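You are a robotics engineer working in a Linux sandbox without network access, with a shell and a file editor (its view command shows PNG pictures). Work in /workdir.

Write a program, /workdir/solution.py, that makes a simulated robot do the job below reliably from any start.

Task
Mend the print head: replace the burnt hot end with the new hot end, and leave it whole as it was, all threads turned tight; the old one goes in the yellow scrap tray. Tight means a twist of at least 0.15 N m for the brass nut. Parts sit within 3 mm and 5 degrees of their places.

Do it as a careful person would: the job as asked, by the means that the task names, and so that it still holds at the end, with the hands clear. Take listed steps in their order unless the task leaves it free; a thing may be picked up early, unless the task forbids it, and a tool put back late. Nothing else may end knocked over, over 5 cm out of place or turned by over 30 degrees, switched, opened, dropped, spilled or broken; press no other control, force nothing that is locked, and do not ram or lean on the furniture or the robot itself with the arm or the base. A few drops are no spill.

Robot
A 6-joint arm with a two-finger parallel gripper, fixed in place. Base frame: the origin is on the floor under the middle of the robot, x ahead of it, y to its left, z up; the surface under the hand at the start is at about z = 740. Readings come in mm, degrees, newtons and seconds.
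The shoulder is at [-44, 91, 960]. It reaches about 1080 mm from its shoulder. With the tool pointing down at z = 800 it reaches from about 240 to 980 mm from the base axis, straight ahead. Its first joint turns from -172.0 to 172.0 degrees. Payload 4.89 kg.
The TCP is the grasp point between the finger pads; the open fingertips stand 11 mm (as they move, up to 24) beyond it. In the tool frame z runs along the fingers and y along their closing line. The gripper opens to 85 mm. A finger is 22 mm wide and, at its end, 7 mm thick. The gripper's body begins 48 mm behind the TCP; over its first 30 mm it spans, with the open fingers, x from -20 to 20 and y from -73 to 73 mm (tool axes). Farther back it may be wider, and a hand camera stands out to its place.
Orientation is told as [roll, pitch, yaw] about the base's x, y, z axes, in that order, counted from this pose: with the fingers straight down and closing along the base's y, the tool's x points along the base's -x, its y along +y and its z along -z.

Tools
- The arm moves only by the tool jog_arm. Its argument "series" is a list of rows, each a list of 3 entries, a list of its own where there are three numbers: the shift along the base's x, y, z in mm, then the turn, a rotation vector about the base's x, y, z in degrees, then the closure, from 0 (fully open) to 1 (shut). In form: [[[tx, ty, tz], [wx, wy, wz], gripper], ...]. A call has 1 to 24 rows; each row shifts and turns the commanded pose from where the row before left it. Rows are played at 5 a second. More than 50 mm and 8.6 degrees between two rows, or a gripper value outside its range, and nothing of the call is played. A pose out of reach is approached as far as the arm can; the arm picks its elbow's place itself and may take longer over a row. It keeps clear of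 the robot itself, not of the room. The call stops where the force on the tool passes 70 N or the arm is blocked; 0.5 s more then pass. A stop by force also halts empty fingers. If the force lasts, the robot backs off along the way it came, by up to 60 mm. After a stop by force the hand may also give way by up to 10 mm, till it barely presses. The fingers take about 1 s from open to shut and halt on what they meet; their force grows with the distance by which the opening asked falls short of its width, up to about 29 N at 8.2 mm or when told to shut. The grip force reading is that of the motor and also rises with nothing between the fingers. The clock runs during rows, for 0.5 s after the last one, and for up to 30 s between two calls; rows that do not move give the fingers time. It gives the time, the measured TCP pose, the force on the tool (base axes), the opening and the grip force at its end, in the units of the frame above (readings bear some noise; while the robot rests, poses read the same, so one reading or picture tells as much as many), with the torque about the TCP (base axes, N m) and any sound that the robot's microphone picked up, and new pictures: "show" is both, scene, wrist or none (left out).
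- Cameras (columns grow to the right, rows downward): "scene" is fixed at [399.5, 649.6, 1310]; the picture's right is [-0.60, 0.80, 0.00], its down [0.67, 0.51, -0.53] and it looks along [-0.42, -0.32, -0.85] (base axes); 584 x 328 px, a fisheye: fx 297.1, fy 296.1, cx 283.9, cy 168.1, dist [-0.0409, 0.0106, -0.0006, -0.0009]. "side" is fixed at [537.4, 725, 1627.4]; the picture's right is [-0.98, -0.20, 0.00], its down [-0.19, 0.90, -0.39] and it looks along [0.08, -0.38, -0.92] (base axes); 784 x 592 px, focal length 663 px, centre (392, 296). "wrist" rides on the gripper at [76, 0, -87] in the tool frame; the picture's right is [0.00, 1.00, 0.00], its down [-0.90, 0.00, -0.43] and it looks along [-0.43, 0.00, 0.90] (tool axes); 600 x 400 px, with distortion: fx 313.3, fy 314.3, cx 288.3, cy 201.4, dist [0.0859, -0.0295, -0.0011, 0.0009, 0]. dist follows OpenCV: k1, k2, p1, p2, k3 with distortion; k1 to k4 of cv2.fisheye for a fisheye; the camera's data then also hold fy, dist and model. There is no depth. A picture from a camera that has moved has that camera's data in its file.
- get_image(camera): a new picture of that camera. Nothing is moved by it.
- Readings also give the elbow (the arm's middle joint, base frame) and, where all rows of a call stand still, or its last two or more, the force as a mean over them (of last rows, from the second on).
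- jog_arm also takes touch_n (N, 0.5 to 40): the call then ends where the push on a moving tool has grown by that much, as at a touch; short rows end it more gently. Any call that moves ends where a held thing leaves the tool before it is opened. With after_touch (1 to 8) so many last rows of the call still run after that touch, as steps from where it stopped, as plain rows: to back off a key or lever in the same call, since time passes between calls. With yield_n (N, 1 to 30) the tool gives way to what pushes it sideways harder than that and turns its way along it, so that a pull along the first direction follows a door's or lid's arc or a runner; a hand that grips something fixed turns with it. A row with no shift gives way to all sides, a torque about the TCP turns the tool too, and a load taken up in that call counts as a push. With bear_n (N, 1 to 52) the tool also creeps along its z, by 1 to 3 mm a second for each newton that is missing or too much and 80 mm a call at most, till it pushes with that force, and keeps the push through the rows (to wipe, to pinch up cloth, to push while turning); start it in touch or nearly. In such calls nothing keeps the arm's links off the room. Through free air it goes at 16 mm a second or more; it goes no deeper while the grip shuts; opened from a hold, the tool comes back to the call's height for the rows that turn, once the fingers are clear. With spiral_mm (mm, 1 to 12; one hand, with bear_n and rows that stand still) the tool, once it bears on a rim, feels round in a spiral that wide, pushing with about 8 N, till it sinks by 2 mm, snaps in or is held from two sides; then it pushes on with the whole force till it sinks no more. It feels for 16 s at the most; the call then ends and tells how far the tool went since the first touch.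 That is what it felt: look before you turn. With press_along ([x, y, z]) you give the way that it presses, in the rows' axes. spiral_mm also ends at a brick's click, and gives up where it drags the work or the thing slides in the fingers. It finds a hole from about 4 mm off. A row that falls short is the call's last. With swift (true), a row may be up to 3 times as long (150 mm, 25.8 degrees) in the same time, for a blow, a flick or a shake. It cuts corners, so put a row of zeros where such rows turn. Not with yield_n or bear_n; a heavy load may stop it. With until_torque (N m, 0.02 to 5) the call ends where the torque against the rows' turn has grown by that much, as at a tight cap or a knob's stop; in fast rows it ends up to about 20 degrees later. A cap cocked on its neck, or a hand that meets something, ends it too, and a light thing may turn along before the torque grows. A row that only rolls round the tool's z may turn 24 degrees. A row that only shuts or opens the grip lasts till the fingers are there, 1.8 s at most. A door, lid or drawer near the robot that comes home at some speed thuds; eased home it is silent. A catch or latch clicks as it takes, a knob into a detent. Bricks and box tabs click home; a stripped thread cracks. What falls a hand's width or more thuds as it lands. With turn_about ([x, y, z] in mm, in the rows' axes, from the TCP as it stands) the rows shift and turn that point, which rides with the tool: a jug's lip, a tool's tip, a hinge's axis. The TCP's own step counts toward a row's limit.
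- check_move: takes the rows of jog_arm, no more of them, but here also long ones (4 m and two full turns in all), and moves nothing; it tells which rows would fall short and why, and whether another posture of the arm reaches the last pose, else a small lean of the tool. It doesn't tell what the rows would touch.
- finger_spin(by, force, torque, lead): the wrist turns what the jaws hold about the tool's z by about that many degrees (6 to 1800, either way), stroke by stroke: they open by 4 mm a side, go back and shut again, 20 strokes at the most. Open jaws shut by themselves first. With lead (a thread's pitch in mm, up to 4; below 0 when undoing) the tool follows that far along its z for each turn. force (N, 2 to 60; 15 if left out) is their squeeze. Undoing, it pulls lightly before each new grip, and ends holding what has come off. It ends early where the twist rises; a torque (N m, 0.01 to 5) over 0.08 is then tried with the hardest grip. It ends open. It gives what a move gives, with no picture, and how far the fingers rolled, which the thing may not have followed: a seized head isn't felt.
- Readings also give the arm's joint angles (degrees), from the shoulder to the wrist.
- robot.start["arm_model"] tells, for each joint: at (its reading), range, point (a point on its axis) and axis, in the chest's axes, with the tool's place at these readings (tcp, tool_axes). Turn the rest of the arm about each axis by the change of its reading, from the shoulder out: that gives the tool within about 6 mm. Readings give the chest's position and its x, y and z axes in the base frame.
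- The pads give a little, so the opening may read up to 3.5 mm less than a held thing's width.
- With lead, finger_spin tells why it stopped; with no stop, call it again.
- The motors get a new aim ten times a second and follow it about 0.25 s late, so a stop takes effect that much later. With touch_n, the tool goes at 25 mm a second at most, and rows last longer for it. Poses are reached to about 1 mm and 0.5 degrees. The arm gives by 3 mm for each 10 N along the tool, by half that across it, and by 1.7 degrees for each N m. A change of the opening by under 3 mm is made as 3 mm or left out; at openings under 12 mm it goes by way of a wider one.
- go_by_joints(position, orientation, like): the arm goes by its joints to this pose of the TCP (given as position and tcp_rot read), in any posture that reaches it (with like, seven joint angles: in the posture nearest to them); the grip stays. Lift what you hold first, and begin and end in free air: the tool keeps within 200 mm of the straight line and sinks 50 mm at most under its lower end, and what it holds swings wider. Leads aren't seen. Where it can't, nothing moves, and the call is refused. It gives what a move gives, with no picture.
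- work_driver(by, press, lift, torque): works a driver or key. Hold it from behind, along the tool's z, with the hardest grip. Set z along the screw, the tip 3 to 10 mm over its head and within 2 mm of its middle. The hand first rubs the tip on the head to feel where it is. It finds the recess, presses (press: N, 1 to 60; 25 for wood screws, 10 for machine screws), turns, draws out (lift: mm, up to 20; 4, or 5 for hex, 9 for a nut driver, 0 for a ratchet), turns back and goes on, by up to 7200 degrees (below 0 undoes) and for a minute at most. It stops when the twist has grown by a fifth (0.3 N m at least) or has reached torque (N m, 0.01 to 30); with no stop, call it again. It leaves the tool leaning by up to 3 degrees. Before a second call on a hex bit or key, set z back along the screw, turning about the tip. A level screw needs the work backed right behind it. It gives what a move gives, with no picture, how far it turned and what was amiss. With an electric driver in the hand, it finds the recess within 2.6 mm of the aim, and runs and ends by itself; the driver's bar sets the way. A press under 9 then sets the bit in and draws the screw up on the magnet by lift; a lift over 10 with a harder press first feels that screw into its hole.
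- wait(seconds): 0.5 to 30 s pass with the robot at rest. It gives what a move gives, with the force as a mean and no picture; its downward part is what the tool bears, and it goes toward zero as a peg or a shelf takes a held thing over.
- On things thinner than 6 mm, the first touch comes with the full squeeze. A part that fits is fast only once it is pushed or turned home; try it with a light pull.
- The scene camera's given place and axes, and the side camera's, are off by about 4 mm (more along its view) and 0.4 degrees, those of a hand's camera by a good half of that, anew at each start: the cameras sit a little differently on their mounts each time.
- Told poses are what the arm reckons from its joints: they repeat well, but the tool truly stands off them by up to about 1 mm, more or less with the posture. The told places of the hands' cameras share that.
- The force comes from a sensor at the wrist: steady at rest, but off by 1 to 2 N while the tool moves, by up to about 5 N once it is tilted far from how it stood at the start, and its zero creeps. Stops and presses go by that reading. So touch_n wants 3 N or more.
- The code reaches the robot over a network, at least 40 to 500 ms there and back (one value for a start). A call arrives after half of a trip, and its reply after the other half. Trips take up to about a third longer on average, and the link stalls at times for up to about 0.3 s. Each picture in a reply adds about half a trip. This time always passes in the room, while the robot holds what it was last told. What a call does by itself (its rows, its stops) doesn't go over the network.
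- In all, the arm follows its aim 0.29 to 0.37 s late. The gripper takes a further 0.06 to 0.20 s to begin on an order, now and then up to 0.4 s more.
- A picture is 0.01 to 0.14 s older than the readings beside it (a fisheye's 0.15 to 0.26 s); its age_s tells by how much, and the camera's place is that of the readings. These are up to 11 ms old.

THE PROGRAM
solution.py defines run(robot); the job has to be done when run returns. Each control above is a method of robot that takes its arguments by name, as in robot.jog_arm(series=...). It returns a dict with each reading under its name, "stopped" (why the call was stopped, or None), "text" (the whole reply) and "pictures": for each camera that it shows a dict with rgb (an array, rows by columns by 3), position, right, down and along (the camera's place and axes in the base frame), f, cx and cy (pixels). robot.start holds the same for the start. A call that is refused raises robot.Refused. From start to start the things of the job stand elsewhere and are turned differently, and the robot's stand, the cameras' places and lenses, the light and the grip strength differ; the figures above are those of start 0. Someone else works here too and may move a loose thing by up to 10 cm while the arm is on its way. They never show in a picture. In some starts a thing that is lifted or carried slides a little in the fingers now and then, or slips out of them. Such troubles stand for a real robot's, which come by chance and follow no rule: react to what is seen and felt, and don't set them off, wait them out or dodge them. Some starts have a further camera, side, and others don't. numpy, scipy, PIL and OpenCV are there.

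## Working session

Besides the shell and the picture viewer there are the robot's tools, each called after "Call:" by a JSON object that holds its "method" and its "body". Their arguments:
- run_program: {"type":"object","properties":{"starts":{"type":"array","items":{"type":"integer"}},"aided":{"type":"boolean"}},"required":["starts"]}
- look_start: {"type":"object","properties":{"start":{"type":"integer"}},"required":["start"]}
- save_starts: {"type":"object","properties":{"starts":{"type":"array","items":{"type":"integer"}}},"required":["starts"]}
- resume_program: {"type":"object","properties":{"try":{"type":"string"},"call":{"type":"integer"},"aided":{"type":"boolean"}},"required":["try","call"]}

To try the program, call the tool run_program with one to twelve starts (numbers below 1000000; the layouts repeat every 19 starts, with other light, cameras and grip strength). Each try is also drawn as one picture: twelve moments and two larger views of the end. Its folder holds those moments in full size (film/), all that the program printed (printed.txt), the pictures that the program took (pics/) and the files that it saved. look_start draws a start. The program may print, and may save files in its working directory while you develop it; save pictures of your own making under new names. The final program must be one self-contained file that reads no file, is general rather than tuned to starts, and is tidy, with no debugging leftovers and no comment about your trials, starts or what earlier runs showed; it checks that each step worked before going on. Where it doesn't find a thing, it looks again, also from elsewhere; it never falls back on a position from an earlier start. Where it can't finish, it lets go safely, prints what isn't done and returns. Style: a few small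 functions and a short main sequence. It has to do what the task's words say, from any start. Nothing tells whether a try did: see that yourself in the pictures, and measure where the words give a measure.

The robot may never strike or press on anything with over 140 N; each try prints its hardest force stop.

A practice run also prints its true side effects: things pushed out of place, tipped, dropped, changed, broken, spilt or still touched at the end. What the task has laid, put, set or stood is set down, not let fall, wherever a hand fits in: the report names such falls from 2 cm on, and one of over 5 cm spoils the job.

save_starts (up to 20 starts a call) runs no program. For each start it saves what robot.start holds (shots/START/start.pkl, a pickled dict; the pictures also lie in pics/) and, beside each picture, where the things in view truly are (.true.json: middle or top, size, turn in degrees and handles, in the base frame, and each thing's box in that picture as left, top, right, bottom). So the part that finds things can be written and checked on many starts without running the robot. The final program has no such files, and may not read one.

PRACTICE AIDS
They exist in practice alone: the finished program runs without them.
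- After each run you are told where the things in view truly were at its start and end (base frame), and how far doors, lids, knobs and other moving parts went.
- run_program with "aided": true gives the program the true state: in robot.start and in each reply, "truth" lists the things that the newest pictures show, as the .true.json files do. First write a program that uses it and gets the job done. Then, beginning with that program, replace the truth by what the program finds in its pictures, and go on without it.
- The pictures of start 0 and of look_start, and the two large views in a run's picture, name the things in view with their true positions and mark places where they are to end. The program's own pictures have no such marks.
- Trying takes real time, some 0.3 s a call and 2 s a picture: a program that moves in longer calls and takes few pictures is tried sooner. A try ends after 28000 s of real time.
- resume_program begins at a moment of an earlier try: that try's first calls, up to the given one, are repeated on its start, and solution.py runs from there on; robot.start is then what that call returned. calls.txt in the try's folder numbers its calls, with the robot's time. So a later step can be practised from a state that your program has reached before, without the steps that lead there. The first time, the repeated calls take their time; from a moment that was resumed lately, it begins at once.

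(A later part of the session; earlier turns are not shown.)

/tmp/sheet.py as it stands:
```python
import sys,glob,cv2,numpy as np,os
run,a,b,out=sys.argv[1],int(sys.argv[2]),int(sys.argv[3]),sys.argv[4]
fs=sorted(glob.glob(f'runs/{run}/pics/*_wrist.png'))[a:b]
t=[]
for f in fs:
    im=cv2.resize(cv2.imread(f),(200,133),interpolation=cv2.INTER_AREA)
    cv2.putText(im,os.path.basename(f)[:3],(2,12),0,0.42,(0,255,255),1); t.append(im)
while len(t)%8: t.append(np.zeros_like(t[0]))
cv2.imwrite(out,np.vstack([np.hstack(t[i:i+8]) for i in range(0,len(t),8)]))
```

Call:
{"method": "run_program", "body": {"starts": [7000,7001,7002,7003,7004,7005,7006,7007,7008,7009], "aided": false}}

```text
start 7000: the program ran to its end; ended at 632 s after 155 calls; force stops 0; side effects: none; picture: runs/056_start7000/film.png
truly, at the start (base frame, mm): spare print head middle [630.0, 387.0, 780.0], turned 172.0 degrees; new hot end middle [825.0, 308.0, 755.0], turned 157.0 degrees; fan shroud middle [631.0, 399.0, 795.0], turned 172.0 degrees; brass nut middle [589.0, 405.0, 819.0], turned 172.0 degrees; burnt hot end middle [632.0, 403.0, 787.0], turned 172.0 degrees; yellow scrap tray top [534.0, 560.0, 744.0], turned 124.0 degrees; leaflet middle [474.0, 233.0, 873.0], turned 143.0 degrees; yellow scrap tray middle [534.0, 560.0, 752.0], turned 124.0 degrees
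truly, at the end (base frame, mm): spare print head middle [630.0, 387.0, 780.0], turned 172.0 degrees; new hot end middle [632.0, 403.0, 787.0], turned 173.0 degrees; fan shroud middle [631.0, 399.0, 795.0], turned 173.0 degrees; brass nut middle [589.0, 405.0, 819.0], turned -3.0 degrees; burnt hot end middle [535.0, 560.0, 755.0], turned 141.0 degrees; yellow scrap tray top [534.0, 560.0, 744.0], turned 124.0 degrees; leaflet middle [474.0, 233.0, 873.0], turned 143.0 degrees; yellow scrap tray middle [534.0, 560.0, 752.0], turned 124.0 degrees; spares tray middle [828.0, 315.0, 746.0], turned 157.0 degrees

start 7001: the program ran to its end; ended at 648 s after 155 calls; force stops 0; side effects: none; picture: runs/056_start7001/film.png
truly, at the start (base frame, mm): spare print head middle [639.0, 518.0, 780.0], turned 91.0 degrees; new hot end middle [693.0, 319.0, 755.0], turned 129.0 degrees; fan shroud middle [651.0, 519.0, 795.0], turned 91.0 degrees; brass nut middle [650.0, 562.0, 819.0], turned 91.0 degrees; burnt hot end middle [654.0, 519.0, 787.0], turned 91.0 degrees; yellow scrap tray top [436.0, 626.0, 744.0], turned 130.0 degrees; leaflet middle [395.0, 264.0, 873.0], turned 132.0 degrees; spares tray middle [700.0, 324.0, 746.0], turned 129.0 degrees
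truly, at the end (base frame, mm): spare print head middle [639.0, 518.0, 780.0], turned 91.0 degrees; new hot end middle [654.0, 518.0, 787.0], turned 90.0 degrees; fan shroud middle [651.0, 519.0, 795.0], turned 91.0 degrees; brass nut middle [650.0, 562.0, 819.0], turned 85.0 degrees; burnt hot end middle [437.0, 624.0, 755.0], turned 148.0 degrees; yellow scrap tray top [436.0, 626.0, 744.0], turned 130.0 degrees; spares tray middle [700.0, 324.0, 746.0], turned 129.0 degrees; yellow scrap tray middle [436.0, 626.0, 752.0], turned 130.0 degrees; leaflet middle [395.0, 264.0, 873.0], turned 132.0 degrees

start 7002: the program ran to its end; ended at 647 s after 161 calls; force stops 0; side effects: none; picture: runs/056_start7002/film.png
truly, at the start (base frame, mm): spare print head middle [651.0, 415.0, 780.0], turned 166.0 degrees; new hot end middle [788.0, 271.0, 755.0], turned 125.0 degrees; fan shroud middle [654.0, 426.0, 795.0], turned 166.0 degrees; brass nut middle [612.0, 437.0, 819.0], turned 166.0 degrees; burnt hot end middle [654.0, 430.0, 787.0], turned 166.0 degrees; yellow scrap tray top [498.0, 547.0, 744.0], turned 170.0 degrees; leaflet middle [471.0, 198.0, 873.0], turned 137.0 degrees; yellow scrap tray middle [498.0, 547.0, 752.0], turned 170.0 degrees; spares tray middle [794.0, 276.0, 746.0], turned 125.0 degrees
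truly, at the end (base frame, mm): spare print head middle [650.0, 415.0, 780.0], turned 166.0 degrees; new hot end middle [654.0, 430.0, 787.0], turned 165.0 degrees; fan shroud middle [653.0, 426.0, 795.0], turned 166.0 degrees; brass nut middle [611.0, 437.0, 819.0], turned -40.0 degrees; burnt hot end middle [499.0, 546.0, 755.0], turned 141.0 degrees; yellow scrap tray top [498.0, 547.0, 744.0], turned 170.0 degrees; yellow scrap tray middle [498.0, 547.0, 752.0], turned 170.0 degrees; spares tray middle [794.0, 276.0, 746.0], turned 125.0 degrees; leaflet middle [471.0, 198.0, 873.0], turned 137.0 degrees

start 7003: the program ran to its end; ended at 653 s after 161 calls; force stops 0; side effects: none; picture: runs/056_start7003/film.png
truly, at the start (base frame, mm): spare print head middle [692.0, 630.0, 780.0], turned 136.0 degrees; new hot end middle [722.0, 421.0, 755.0], turned 142.0 degrees; fan shroud middle [701.0, 639.0, 795.0], turned 136.0 degrees; brass nut middle [670.0, 669.0, 819.0], turned 136.0 degrees; burnt hot end middle [703.0, 642.0, 787.0], turned 136.0 degrees; yellow scrap tray top [491.0, 724.0, 744.0], turned 122.0 degrees; leaflet middle [417.0, 372.0, 873.0], turned 139.0 degrees; spares tray middle [727.0, 428.0, 746.0], turned 142.0 degrees
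truly, at the end (base frame, mm): spare print head middle [692.0, 630.0, 780.0], turned 136.0 degrees; new hot end middle [703.0, 642.0, 787.0], turned 136.0 degrees; fan shroud middle [700.0, 639.0, 795.0], turned 136.0 degrees; brass nut middle [670.0, 669.0, 819.0], turned -45.0 degrees; burnt hot end middle [490.0, 723.0, 755.0], turned 149.0 degrees; yellow scrap tray top [491.0, 724.0, 744.0], turned 122.0 degrees; spares tray middle [727.0, 428.0, 746.0], turned 142.0 degrees; yellow scrap tray middle [491.0, 724.0, 752.0], turned 122.0 degrees; leaflet middle [417.0, 372.0, 873.0], turned 139.0 degrees

start 7004: the program ran to its end; ended at 611 s after 154 calls; force stops 0; side effects: none; picture: runs/056_start7004/film.png
truly, at the start (base frame, mm): spare print head middle [543.0, 443.0, 780.0], turned 103.0 degrees; new hot end middle [697.0, 321.0, 755.0], turned 135.0 degrees; fan shroud middle [555.0, 446.0, 795.0], turned 103.0 degrees; brass nut middle [545.0, 488.0, 819.0], turned 103.0 degrees; burnt hot end middle [558.0, 447.0, 787.0], turned 103.0 degrees; yellow scrap tray top [416.0, 589.0, 744.0], turned 135.0 degrees; leaflet middle [364.0, 301.0, 873.0], turned 138.0 degrees; spares tray middle [703.0, 327.0, 746.0], turned 135.0 degrees
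truly, at the end (base frame, mm): spare print head middle [543.0, 443.0, 780.0], turned 103.0 degrees; new hot end middle [558.0, 447.0, 787.0], turned 104.0 degrees; fan shroud middle [554.0, 446.0, 795.0], turned 104.0 degrees; brass nut middle [544.0, 488.0, 819.0], turned -96.0 degrees; burnt hot end middle [416.0, 590.0, 755.0], turned 150.0 degrees; yellow scrap tray top [417.0, 589.0, 744.0], turned 135.0 degrees; leaflet middle [364.0, 301.0, 873.0], turned 138.0 degrees; spares tray middle [703.0, 327.0, 746.0], turned 135.0 degrees; yellow scrap tray middle [417.0, 589.0, 752.0], turned 135.0 degrees

start 7005: the program ran to its end; ended at 634 s after 145 calls; force stops 0; side effects: none; picture: runs/056_start7005/film.png
truly, at the start (base frame, mm): spare print head middle [532.0, 368.0, 780.0], turned 105.0 degrees; new hot end middle [699.0, 271.0, 755.0], turned 143.0 degrees; fan shroud middle [543.0, 371.0, 795.0], turned 105.0 degrees; brass nut middle [532.0, 412.0, 819.0], turned 105.0 degrees; burnt hot end middle [547.0, 372.0, 787.0], turned 105.0 degrees; yellow scrap tray top [446.0, 558.0, 744.0], turned 120.0 degrees; leaflet middle [376.0, 172.0, 873.0], turned 137.0 degrees; yellow scrap tray middle [446.0, 558.0, 752.0], turned 120.0 degrees
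truly, at the end (base frame, mm): spare print head middle [532.0, 368.0, 780.0], turned 105.0 degrees; new hot end middle [547.0, 372.0, 787.0], turned 105.0 degrees; fan shroud middle [543.0, 371.0, 795.0], turned 105.0 degrees; brass nut middle [532.0, 412.0, 819.0], turned -87.0 degrees; burnt hot end middle [446.0, 558.0, 755.0], turned 145.0 degrees; yellow scrap tray top [446.0, 558.0, 744.0], turned 120.0 degrees; spares tray middle [703.0, 278.0, 746.0], turned 143.0 degrees; leaflet middle [376.0, 172.0, 873.0], turned 137.0 degrees; yellow scrap tray middle [446.0, 558.0, 752.0], turned 120.0 degrees

start 7006: the program ran to its end; ended at 804 s after 206 calls; force stops 0; side effects: none; picture: runs/056_start7006/film.png
truly, at the start (base frame, mm): spare print head middle [560.0, 420.0, 780.0], turned 118.0 degrees; new hot end middle [740.0, 287.0, 755.0], turned 153.0 degrees; fan shroud middle [571.0, 426.0, 795.0], turned 118.0 degrees; brass nut middle [551.0, 464.0, 819.0], turned 118.0 degrees; burnt hot end middle [574.0, 428.0, 787.0], turned 118.0 degrees; yellow scrap tray top [448.0, 564.0, 744.0], turned 153.0 degrees; leaflet middle [396.0, 255.0, 873.0], turned 136.0 degrees; spares tray middle [744.0, 294.0, 746.0], turned 153.0 degrees
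truly, at the end (base frame, mm): spare print head middle [560.0, 421.0, 780.0], turned 118.0 degrees; new hot end middle [574.0, 428.0, 787.0], turned 118.0 degrees; fan shroud middle [570.0, 426.0, 795.0], turned 118.0 degrees; brass nut middle [550.0, 464.0, 819.0], turned -98.0 degrees; burnt hot end middle [447.0, 562.0, 755.0], turned 145.0 degrees; yellow scrap tray top [448.0, 564.0, 744.0], turned 153.0 degrees; leaflet middle [396.0, 255.0, 873.0], turned 136.0 degrees; yellow scrap tray middle [448.0, 564.0, 752.0], turned 153.0 degrees; spares tray middle [744.0, 294.0, 746.0], turned 153.0 degrees

start 7007: the program ran to its end; ended at 642 s after 153 calls; force stops 0; side effects: none; picture: runs/056_start7007/film.png
truly, at the start (base frame, mm): spare print head middle [604.0, 565.0, 780.0], turned 129.0 degrees; new hot end middle [771.0, 440.0, 755.0], turned 157.0 degrees; fan shroud middle [614.0, 573.0, 795.0], turned 129.0 degrees; brass nut middle [587.0, 606.0, 819.0], turned 129.0 degrees; burnt hot end middle [617.0, 575.0, 787.0], turned 129.0 degrees; yellow scrap tray top [479.0, 693.0, 744.0], turned 139.0 degrees; leaflet middle [401.0, 411.0, 873.0], turned 130.0 degrees
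truly, at the end (base frame, mm): spare print head middle [604.0, 565.0, 780.0], turned 129.0 degrees; new hot end middle [617.0, 575.0, 787.0], turned 129.0 degrees; fan shroud middle [613.0, 573.0, 795.0], turned 129.0 degrees; brass nut middle [587.0, 606.0, 819.0], turned -74.0 degrees; burnt hot end middle [480.0, 693.0, 755.0], turned 149.0 degrees; yellow scrap tray top [479.0, 693.0, 744.0], turned 139.0 degrees; yellow scrap tray middle [479.0, 693.0, 752.0], turned 139.0 degrees; leaflet middle [401.0, 411.0, 873.0], turned 130.0 degrees; spares tray middle [774.0, 447.0, 746.0], turned 157.0 degrees

start 7008: the program ran to its end; ended at 638 s after 146 calls; force stops 0; side effects: none; picture: runs/056_start7008/film.png
truly, at the start (base frame, mm): spare print head middle [509.0, 469.0, 780.0], turned 147.0 degrees; new hot end middle [666.0, 380.0, 755.0], turned 135.0 degrees; fan shroud middle [516.0, 479.0, 795.0], turned 147.0 degrees; brass nut middle [480.0, 502.0, 819.0], turned 147.0 degrees; burnt hot end middle [518.0, 482.0, 787.0], turned 147.0 degrees; yellow scrap tray top [400.0, 633.0, 744.0], turned 152.0 degrees; leaflet middle [332.0, 324.0, 873.0], turned 133.0 degrees; spares tray middle [671.0, 385.0, 746.0], turned 135.0 degrees; yellow scrap tray middle [400.0, 633.0, 752.0], turned 152.0 degrees
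truly, at the end (base frame, mm): spare print head middle [509.0, 469.0, 780.0], turned 147.0 degrees; new hot end middle [518.0, 482.0, 787.0], turned 148.0 degrees; fan shroud middle [515.0, 479.0, 795.0], turned 148.0 degrees; brass nut middle [480.0, 502.0, 819.0], turned -30.0 degrees; burnt hot end middle [401.0, 633.0, 755.0], turned 152.0 degrees; yellow scrap tray top [400.0, 633.0, 744.0], turned 152.0 degrees; leaflet middle [332.0, 324.0, 873.0], turned 133.0 degrees; spares tray middle [671.0, 385.0, 746.0], turned 135.0 degrees; yellow scrap tray middle [400.0, 633.0, 752.0], turned 152.0 degrees

start 7009: the program ran to its end; ended at 633 s after 144 calls; force stops 0; side effects: none; picture: runs/056_start7009/film.png
truly, at the start (base frame, mm): spare print head middle [610.0, 428.0, 780.0], turned 149.0 degrees; new hot end middle [782.0, 332.0, 755.0], turned 141.0 degrees; fan shroud middle [616.0, 439.0, 795.0], turned 149.0 degrees; brass nut middle [579.0, 461.0, 819.0], turned 149.0 degrees; burnt hot end middle [618.0, 442.0, 787.0], turned 149.0 degrees; yellow scrap tray top [488.0, 603.0, 744.0], turned 145.0 degrees; leaflet middle [461.0, 269.0, 873.0], turned 141.0 degrees
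truly, at the end (base frame, mm): spare print head middle [610.0, 428.0, 780.0], turned 149.0 degrees; new hot end middle [618.0, 442.0, 787.0], turned 150.0 degrees; fan shroud middle [616.0, 439.0, 795.0], turned 149.0 degrees; brass nut middle [579.0, 461.0, 819.0], turned -59.0 degrees; burnt hot end middle [489.0, 603.0, 755.0], turned 145.0 degrees; yellow scrap tray top [488.0, 603.0, 744.0], turned 145.0 degrees; leaflet middle [461.0, 269.0, 873.0], turned 141.0 degrees; spares tray middle [787.0, 338.0, 746.0], turned 141.0 degrees; yellow scrap tray middle [488.0, 603.0, 752.0], turned 145.0 degrees
```

Call:
{"method": "run_program", "body": {"starts": [7010,7011,7012,7013,7014,7015,7016,7017,7018], "aided": false}}

```text
start 7010: the program ran to its end; ended at 617 s after 152 calls; force stops 0; side effects: none; picture: runs/057_start7010/film.png
truly, at the start (base frame, mm): spare print head middle [608.0, 509.0, 780.0], turned 160.0 degrees; new hot end middle [650.0, 290.0, 755.0], turned 144.0 degrees; fan shroud middle [612.0, 520.0, 795.0], turned 160.0 degrees; brass nut middle [571.0, 535.0, 819.0], turned 160.0 degrees; burnt hot end middle [613.0, 524.0, 787.0], turned 160.0 degrees; yellow scrap tray top [401.0, 574.0, 744.0], turned 140.0 degrees; yellow t-shirt middle [196.0, 764.0, 771.0], its own corners (two of the hem, then the upper outer ends) [[152.0, 760.0, 742.0], [201.0, 794.0, 741.0], [234.0, 848.0, 741.0], [188.0, 704.0, 741.0]], the middle of its top edge [246.0, 792.0, 762.0], 20% lying open; yellow scrap tray middle [401.0, 574.0, 752.0], turned 140.0 degrees
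truly, at the end (base frame, mm): spare print head middle [607.0, 509.0, 780.0], turned 161.0 degrees; new hot end middle [613.0, 524.0, 787.0], turned 161.0 degrees; fan shroud middle [611.0, 520.0, 795.0], turned 161.0 degrees; brass nut middle [571.0, 534.0, 819.0], turned -18.0 degrees; burnt hot end middle [400.0, 575.0, 755.0], turned 150.0 degrees; yellow scrap tray top [401.0, 574.0, 744.0], turned 140.0 degrees; yellow scrap tray middle [401.0, 574.0, 752.0], turned 140.0 degrees; spares tray middle [655.0, 297.0, 746.0], turned 144.0 degrees; leaflet middle [363.0, 237.0, 873.0], turned 132.0 degrees

start 7011: the program ran to its end; ended at 660 s after 150 calls; force stops 0; side effects: none; picture: runs/057_start7011/film.png
truly, at the start (base frame, mm): spare print head middle [563.0, 331.0, 780.0], turned 109.0 degrees; new hot end middle [740.0, 220.0, 755.0], turned 137.0 degrees; fan shroud middle [575.0, 334.0, 795.0], turned 109.0 degrees; brass nut middle [561.0, 375.0, 819.0], turned 109.0 degrees; burnt hot end middle [578.0, 336.0, 787.0], turned 109.0 degrees; yellow scrap tray top [472.0, 534.0, 744.0], turned 130.0 degrees; leaflet middle [398.0, 182.0, 873.0], turned 136.0 degrees; spares tray middle [746.0, 226.0, 746.0], turned 137.0 degrees
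truly, at the end (base frame, mm): spare print head middle [563.0, 331.0, 780.0], turned 109.0 degrees; new hot end middle [579.0, 336.0, 787.0], turned 108.0 degrees; fan shroud middle [575.0, 335.0, 795.0], turned 108.0 degrees; brass nut middle [561.0, 375.0, 819.0], turned -91.0 degrees; burnt hot end middle [471.0, 534.0, 755.0], turned 143.0 degrees; yellow scrap tray top [472.0, 534.0, 744.0], turned 130.0 degrees; leaflet middle [398.0, 182.0, 873.0], turned 136.0 degrees; spares tray middle [746.0, 226.0, 746.0], turned 137.0 degrees; yellow scrap tray middle [472.0, 534.0, 752.0], turned 130.0 degrees

start 7012: the program ran to its end; ended at 619 s after 166 calls; force stops 0; side effects: none; picture: runs/057_start7012/film.png
truly, at the start (base frame, mm): spare print head middle [533.0, 478.0, 780.0], turned 152.0 degrees; new hot end middle [670.0, 373.0, 755.0], turned 134.0 degrees; fan shroud middle [539.0, 488.0, 795.0], turned 152.0 degrees; brass nut middle [501.0, 509.0, 819.0], turned 152.0 degrees; burnt hot end middle [541.0, 492.0, 787.0], turned 152.0 degrees; yellow scrap tray top [396.0, 664.0, 744.0], turned 118.0 degrees
truly, at the end (base frame, mm): spare print head middle [533.0, 478.0, 780.0], turned 152.0 degrees; new hot end middle [541.0, 491.0, 787.0], turned 152.0 degrees; fan shroud middle [539.0, 488.0, 795.0], turned 152.0 degrees; brass nut middle [501.0, 509.0, 819.0], turned -50.0 degrees; burnt hot end middle [395.0, 662.0, 755.0], turned 154.0 degrees; yellow scrap tray top [396.0, 664.0, 744.0], turned 118.0 degrees; spares tray middle [676.0, 379.0, 746.0], turned 134.0 degrees; leaflet middle [334.0, 310.0, 873.0], turned 138.0 degrees; yellow scrap tray middle [396.0, 664.0, 752.0], turned 118.0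 degrees

start 7013: the program ran to its end; ended at 625 s after 157 calls; force stops 0; side effects: none; picture: runs/057_start7013/film.png
truly, at the start (base frame, mm): spare print head middle [584.0, 551.0, 780.0], turned 175.0 degrees; new hot end middle [734.0, 400.0, 755.0], turned 130.0 degrees; fan shroud middle [585.0, 563.0, 795.0], turned 175.0 degrees; brass nut middle [542.0, 567.0, 819.0], turned 175.0 degrees; burnt hot end middle [586.0, 567.0, 787.0], turned 175.0 degrees; yellow scrap tray top [432.0, 703.0, 744.0], turned 144.0 degrees; yellow t-shirt middle [231.0, 870.0, 771.0], its own corners (two of the hem, then the upper outer ends) [[188.0, 866.0, 742.0], [236.0, 900.0, 741.0], [269.0, 954.0, 741.0], [223.0, 810.0, 741.0]], the middle of its top edge [282.0, 898.0, 762.0], 20% lying open
truly, at the end (base frame, mm): spare print head middle [584.0, 551.0, 780.0], turned 175.0 degrees; new hot end middle [586.0, 567.0, 787.0], turned 174.0 degrees; fan shroud middle [585.0, 563.0, 795.0], turned 175.0 degrees; brass nut middle [542.0, 567.0, 819.0], turned -22.0 degrees; burnt hot end middle [432.0, 704.0, 755.0], turned 153.0 degrees; yellow scrap tray top [432.0, 703.0, 744.0], turned 144.0 degrees; yellow scrap tray middle [432.0, 703.0, 752.0], turned 144.0 degrees; spares tray middle [740.0, 405.0, 746.0], turned 130.0 degrees; leaflet middle [393.0, 329.0, 873.0], turned 133.0 degrees

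start 7014: the program ran to its end; ended at 649 s after 155 calls; force stops 0; side effects: none; picture: runs/057_start7014/film.png
truly, at the start (base frame, mm): spare print head middle [615.0, 417.0, 780.0], turned 112.0 degrees; new hot end middle [780.0, 335.0, 755.0], turned 139.0 degrees; fan shroud middle [626.0, 422.0, 795.0], turned 112.0 degrees; brass nut middle [610.0, 461.0, 819.0], turned 112.0 degrees; burnt hot end middle [630.0, 423.0, 787.0], turned 112.0 degrees; yellow scrap tray top [492.0, 603.0, 744.0], turned 137.0 degrees; leaflet middle [417.0, 280.0, 873.0], turned 135.0 degrees
truly, at the end (base frame, mm): spare print head middle [615.0, 417.0, 780.0], turned 112.0 degrees; new hot end middle [630.0, 424.0, 787.0], turned 112.0 degrees; fan shroud middle [627.0, 422.0, 795.0], turned 112.0 degrees; brass nut middle [610.0, 462.0, 819.0], turned -90.0 degrees; burnt hot end middle [492.0, 603.0, 755.0], turned 145.0 degrees; yellow scrap tray top [492.0, 603.0, 744.0], turned 137.0 degrees; leaflet middle [417.0, 280.0, 873.0], turned 135.0 degrees; spares tray middle [785.0, 341.0, 746.0], turned 139.0 degrees; yellow scrap tray middle [492.0, 603.0, 752.0], turned 137.0 degrees

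start 7015: the program ran to its end; ended at 634 s after 159 calls; force stops 0; side effects: none; picture: runs/057_start7015/film.png
truly, at the start (base frame, mm): spare print head middle [660.0, 444.0, 780.0], turned 141.0 degrees; new hot end middle [799.0, 340.0, 755.0], turned 129.0 degrees; fan shroud middle [668.0, 453.0, 795.0], turned 141.0 degrees; brass nut middle [635.0, 480.0, 819.0], turned 141.0 degrees; burnt hot end middle [670.0, 456.0, 787.0], turned 141.0 degrees; yellow scrap tray top [503.0, 619.0, 744.0], turned 163.0 degrees; leaflet middle [422.0, 273.0, 873.0], turned 131.0 degrees
truly, at the end (base frame, mm): spare print head middle [660.0, 444.0, 780.0], turned 141.0 degrees; new hot end middle [670.0, 456.0, 787.0], turned 140.0 degrees; fan shroud middle [668.0, 453.0, 795.0], turned 141.0 degrees; brass nut middle [635.0, 480.0, 819.0], turned -55.0 degrees; burnt hot end middle [503.0, 619.0, 755.0], turned 144.0 degrees; yellow scrap tray top [503.0, 619.0, 744.0], turned 163.0 degrees; spares tray middle [806.0, 345.0, 746.0], turned 129.0 degrees; yellow scrap tray middle [503.0, 619.0, 752.0], turned 163.0 degrees; leaflet middle [422.0, 273.0, 873.0], turned 131.0 degrees

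start 7016: the program ran to its end; ended at 649 s after 164 calls; force stops 0; side effects: none; picture: runs/057_start7016/film.png
truly, at the start (base frame, mm): spare print head middle [627.0, 552.0, 780.0], turned 171.0 degrees; new hot end middle [695.0, 329.0, 755.0], turned 150.0 degrees; fan shroud middle [629.0, 564.0, 795.0], turned 171.0 degrees; brass nut middle [587.0, 571.0, 819.0], turned 171.0 degrees; burnt hot end middle [630.0, 568.0, 787.0], turned 171.0 degrees; yellow scrap tray top [427.0, 607.0, 744.0], turned 131.0 degrees; yellow t-shirt middle [231.0, 800.0, 771.0], its own corners (two of the hem, then the upper outer ends) [[188.0, 795.0, 742.0], [236.0, 829.0, 741.0], [269.0, 883.0, 741.0], [223.0, 740.0, 741.0]], the middle of its top edge [282.0, 828.0, 762.0], 20% lying open; yellow scrap tray middle [427.0, 607.0, 752.0], turned 131.0 degrees; leaflet middle [368.0, 282.0, 873.0], turned 136.0 degrees
truly, at the end (base frame, mm): spare print head middle [627.0, 552.0, 780.0], turned 171.0 degrees; new hot end middle [629.0, 568.0, 787.0], turned 171.0 degrees; fan shroud middle [629.0, 564.0, 795.0], turned 171.0 degrees; brass nut middle [586.0, 570.0, 819.0], turned -21.0 degrees; burnt hot end middle [426.0, 607.0, 755.0], turned 149.0 degrees; yellow scrap tray top [427.0, 607.0, 744.0], turned 131.0 degrees; yellow scrap tray middle [427.0, 607.0, 752.0], turned 131.0 degrees; spares tray middle [700.0, 336.0, 746.0], turned 150.0 degrees; leaflet middle [368.0, 282.0, 873.0], turned 136.0 degrees

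start 7017: the program ran to its end; ended at 638 s after 150 calls; force stops 0; side effects: none; picture: runs/057_start7017/film.png
truly, at the start (base frame, mm): spare print head middle [636.0, 500.0, 780.0], turned 134.0 degrees; new hot end middle [746.0, 307.0, 755.0], turned 137.0 degrees; fan shroud middle [644.0, 508.0, 795.0], turned 134.0 degrees; brass nut middle [614.0, 539.0, 819.0], turned 134.0 degrees; burnt hot end middle [647.0, 511.0, 787.0], turned 134.0 degrees; yellow scrap tray top [473.0, 588.0, 744.0], turned 154.0 degrees; leaflet middle [407.0, 210.0, 873.0], turned 135.0 degrees
truly, at the end (base frame, mm): spare print head middle [635.0, 500.0, 780.0], turned 134.0 degrees; new hot end middle [647.0, 510.0, 787.0], turned 134.0 degrees; fan shroud middle [644.0, 509.0, 795.0], turned 134.0 degrees; brass nut middle [614.0, 539.0, 819.0], turned -83.0 degrees; burnt hot end middle [474.0, 588.0, 755.0], turned 145.0 degrees; yellow scrap tray top [473.0, 588.0, 744.0], turned 154.0 degrees; yellow scrap tray middle [473.0, 588.0, 752.0], turned 154.0 degrees; spares tray middle [752.0, 313.0, 746.0], turned 137.0 degrees; leaflet middle [407.0, 210.0, 873.0], turned 135.0 degrees

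start 7018: the program ran to its end; ended at 622 s after 150 calls; force stops 0; side effects: none; picture: runs/057_start7018/film.png
truly, at the start (base frame, mm): spare print head middle [446.0, 483.0, 780.0], turned 114.0 degrees; new hot end middle [610.0, 379.0, 755.0], turned 114.0 degrees; fan shroud middle [457.0, 488.0, 795.0], turned 114.0 degrees; brass nut middle [439.0, 527.0, 819.0], turned 114.0 degrees; burnt hot end middle [460.0, 490.0, 787.0], turned 114.0 degrees; yellow scrap tray top [355.0, 654.0, 744.0], turned 137.0 degrees; leaflet middle [267.0, 297.0, 873.0], turned 131.0 degrees; spares tray middle [618.0, 383.0, 746.0], turned 114.0 degrees
truly, at the end (base frame, mm): spare print head middle [446.0, 483.0, 780.0], turned 114.0 degrees; new hot end middle [460.0, 490.0, 787.0], turned 117.0 degrees; fan shroud middle [457.0, 488.0, 795.0], turned 114.0 degrees; brass nut middle [439.0, 527.0, 819.0], turned -88.0 degrees; burnt hot end middle [354.0, 654.0, 755.0], turned 156.0 degrees; yellow scrap tray top [355.0, 654.0, 744.0], turned 137.0 degrees; yellow scrap tray middle [355.0, 654.0, 752.0], turned 137.0 degrees; spares tray middle [618.0, 383.0, 746.0], turned 114.0 degrees; leaflet middle [267.0, 297.0, 873.0], turned 131.0 degrees
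```

```bash
cd /workdir && cmp solution.py runs/057_start7018/solution.py && cmp solution.py runs/056_start7000/solution.py && echo same; for d in runs/05[67]_start*; do echo -n "${d##*start}:[$(cat $d/printed.txt)]p$(grep -c get_image $d/calls.txt) "; done; echo; python3 - <<'E'
import glob,cv2,numpy as np
t=[]
for d in sorted(glob.glob('runs/05[67]_start*')):
    im=cv2.imread(sorted(glob.glob(d+'/pics/*_wrist.png'))[-1])[:300,130:490]
    im=cv2.resize((255*(im/255.)**0.75).astype(np.uint8),(300,250)); cv2.putText(im,d[-4:],(2,14),0,0.5,(0,255,255),1); t.append(im)
t.append(np.zeros_like(t[0]))
cv2.imwrite('/tmp/ends.png',np.vstack([np.hstack(t[i:i+5]) for i in range(0,20,5)]))
E
python3 /tmp/sheet.py 056_start7006 7 63 /tmp/s7006.png
```

```text
same
7000:[]p34 7001:[]p34 7002:[]p39 7003:[]p35 7004:[]p34 7005:[]p34 7006:[]p48 7007:[]p34 7008:[]p34 7009:[]p34 7010:[]p34 7011:[]p34 7012:[]p34 7013:[]p34 7014:[]p39 7015:[]p35 7016:[]p40 7017:[]p34 7018:[]p34 
```

View /tmp/ends.png

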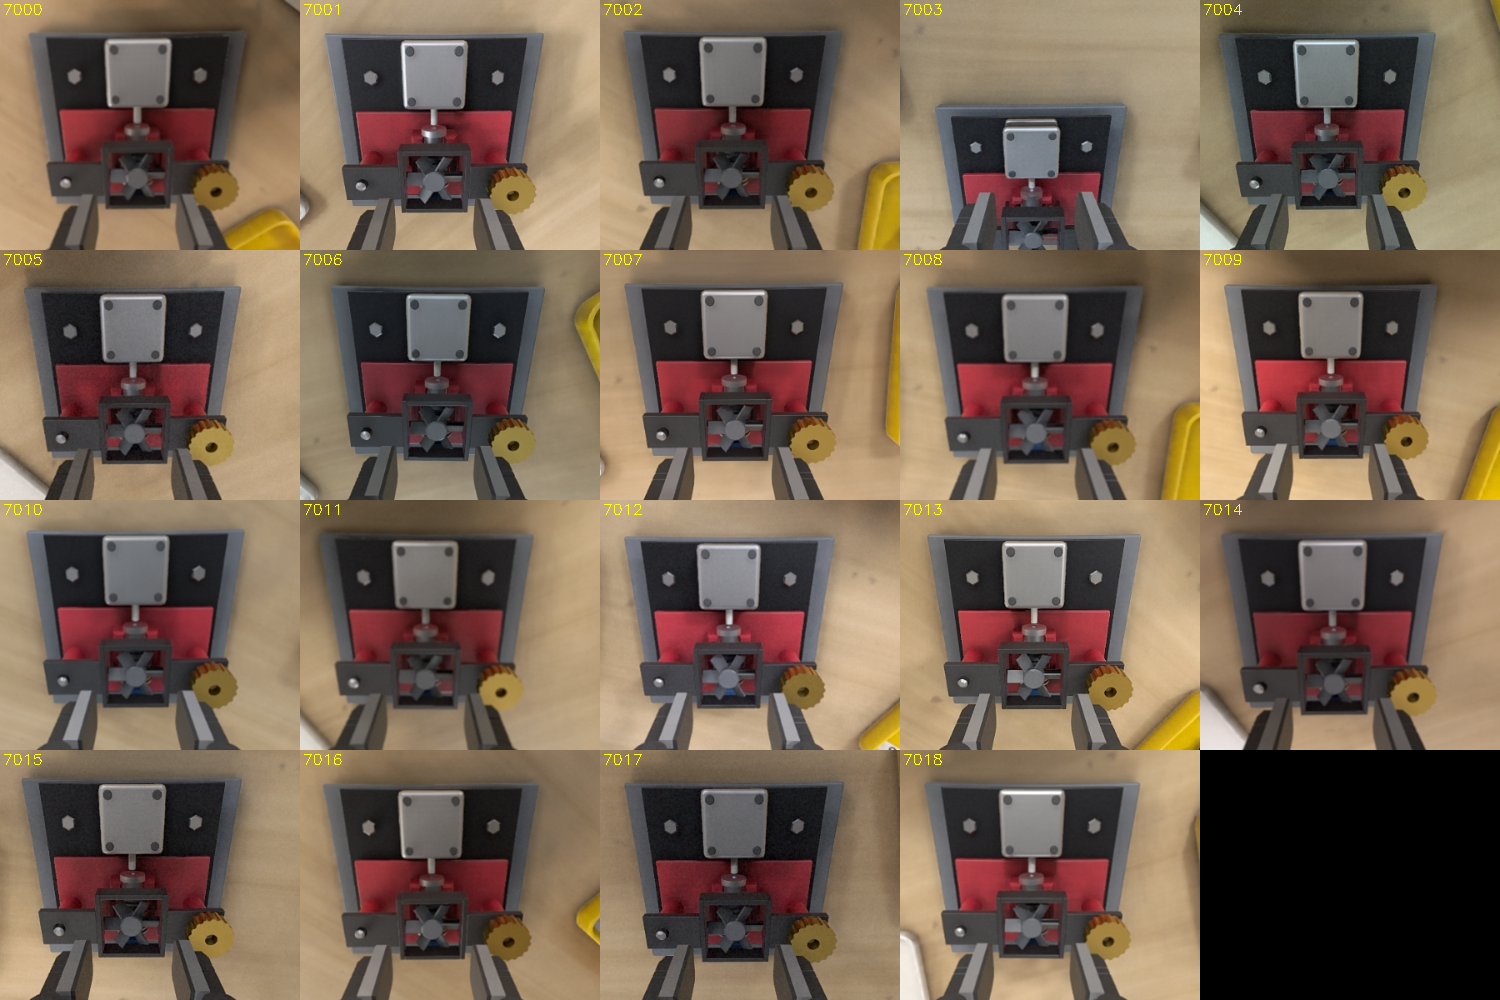

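View /tmp/s7006.png

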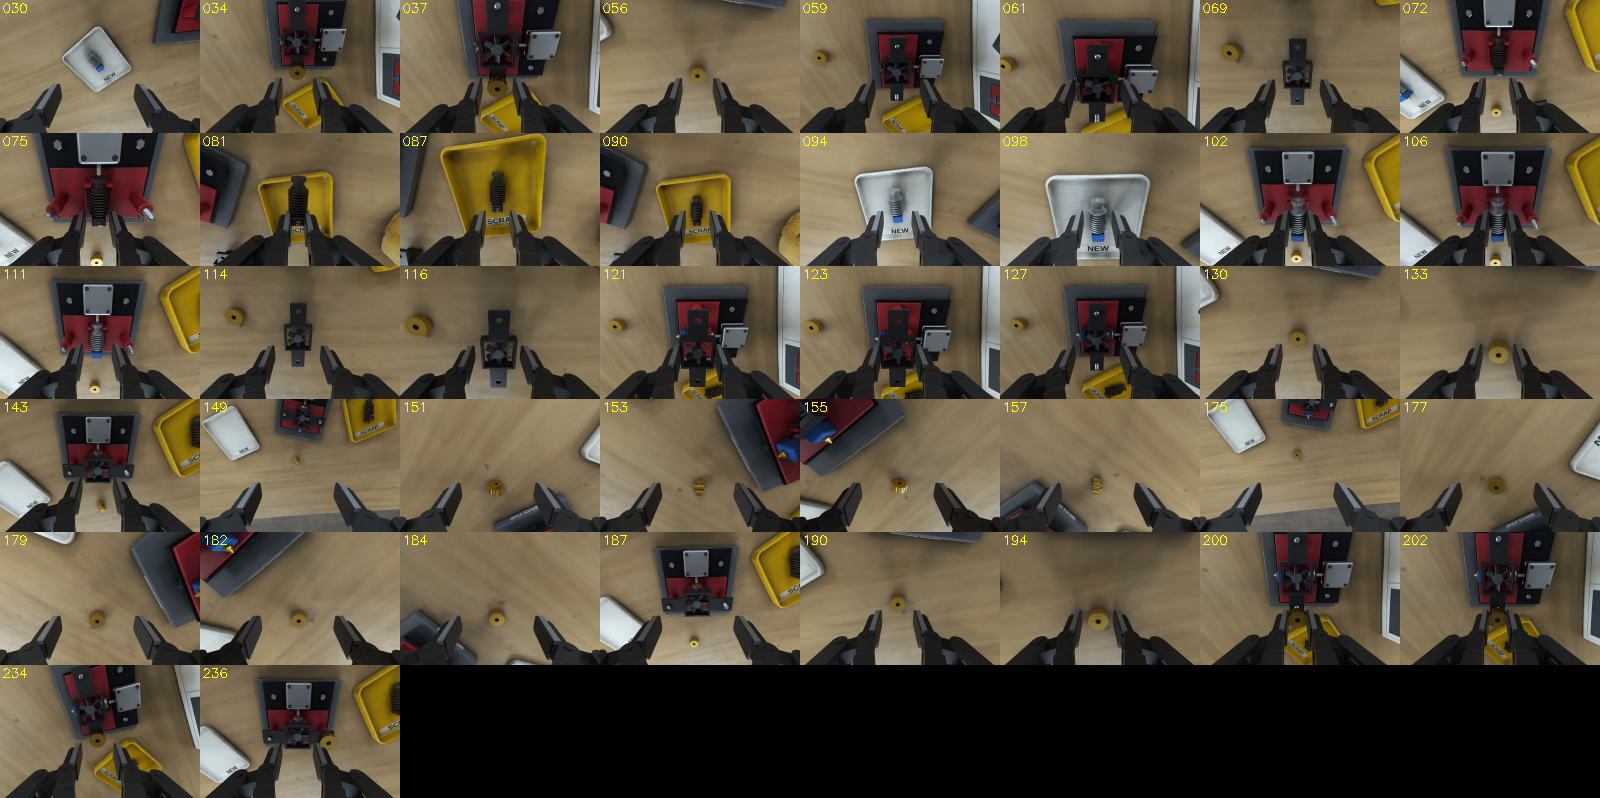

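```bash
cd /workdir && python3 /tmp/sheet.py 056_start7002 8 40 /tmp/a.png; python3 /tmp/sheet.py 057_start7014 8 40 /tmp/b.png; python3 /tmp/sheet.py 057_start7016 9 41 /tmp/c.png; python3 -c "
import cv2,numpy as np
I=[cv2.imread(f'/tmp/{n}.png') for n in 'abc']; bar=np.full((10,1600,3),255,np.uint8)
cv2.imwrite('/tmp/abc.png',np.vstack([I[0],bar,I[1],bar,I[2]]))"
```

```text
(no output)
```

View /tmp/abc.png

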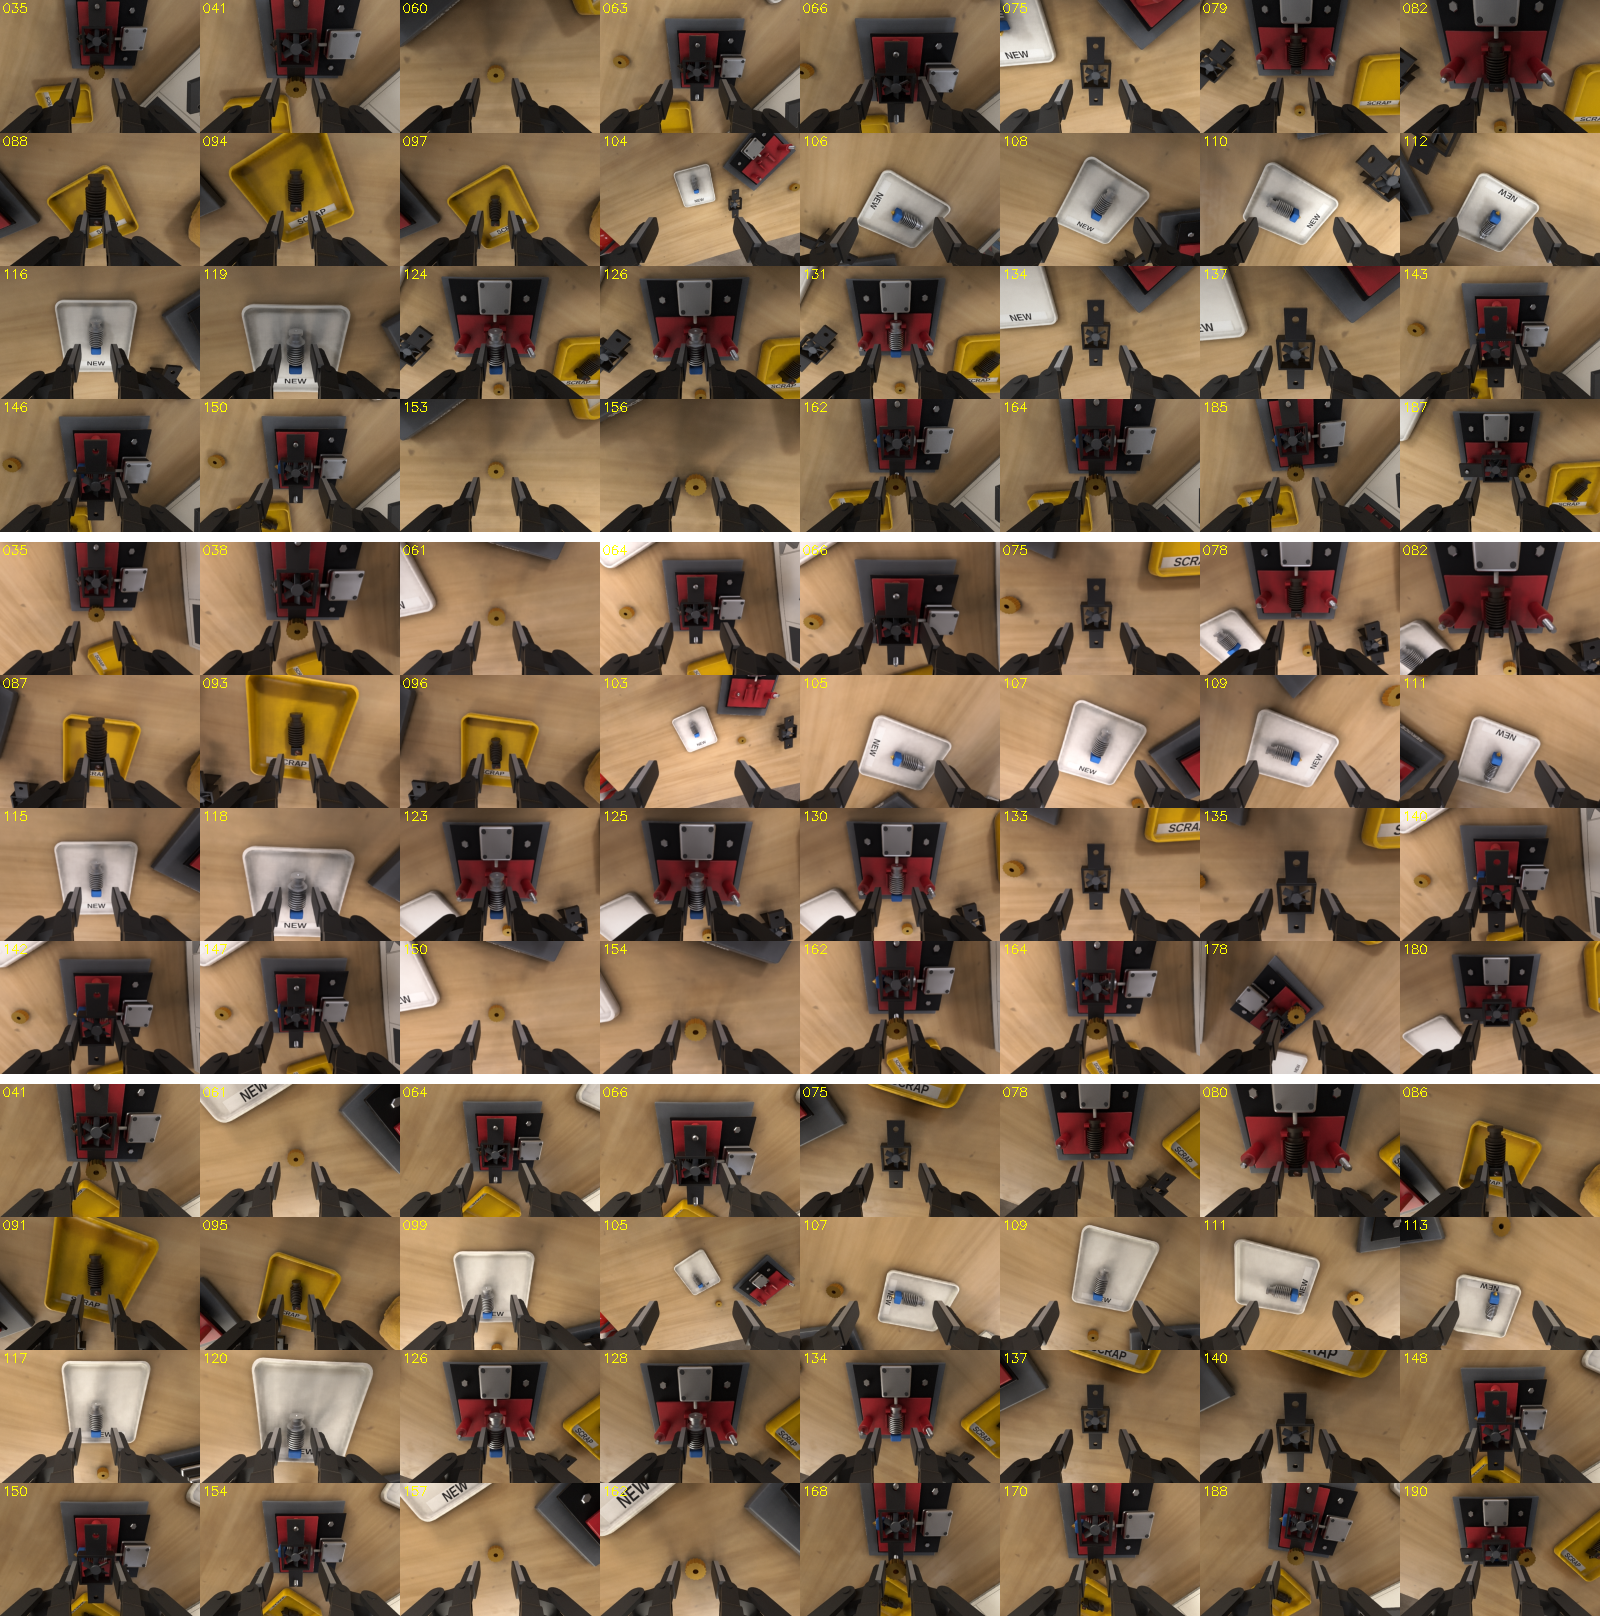

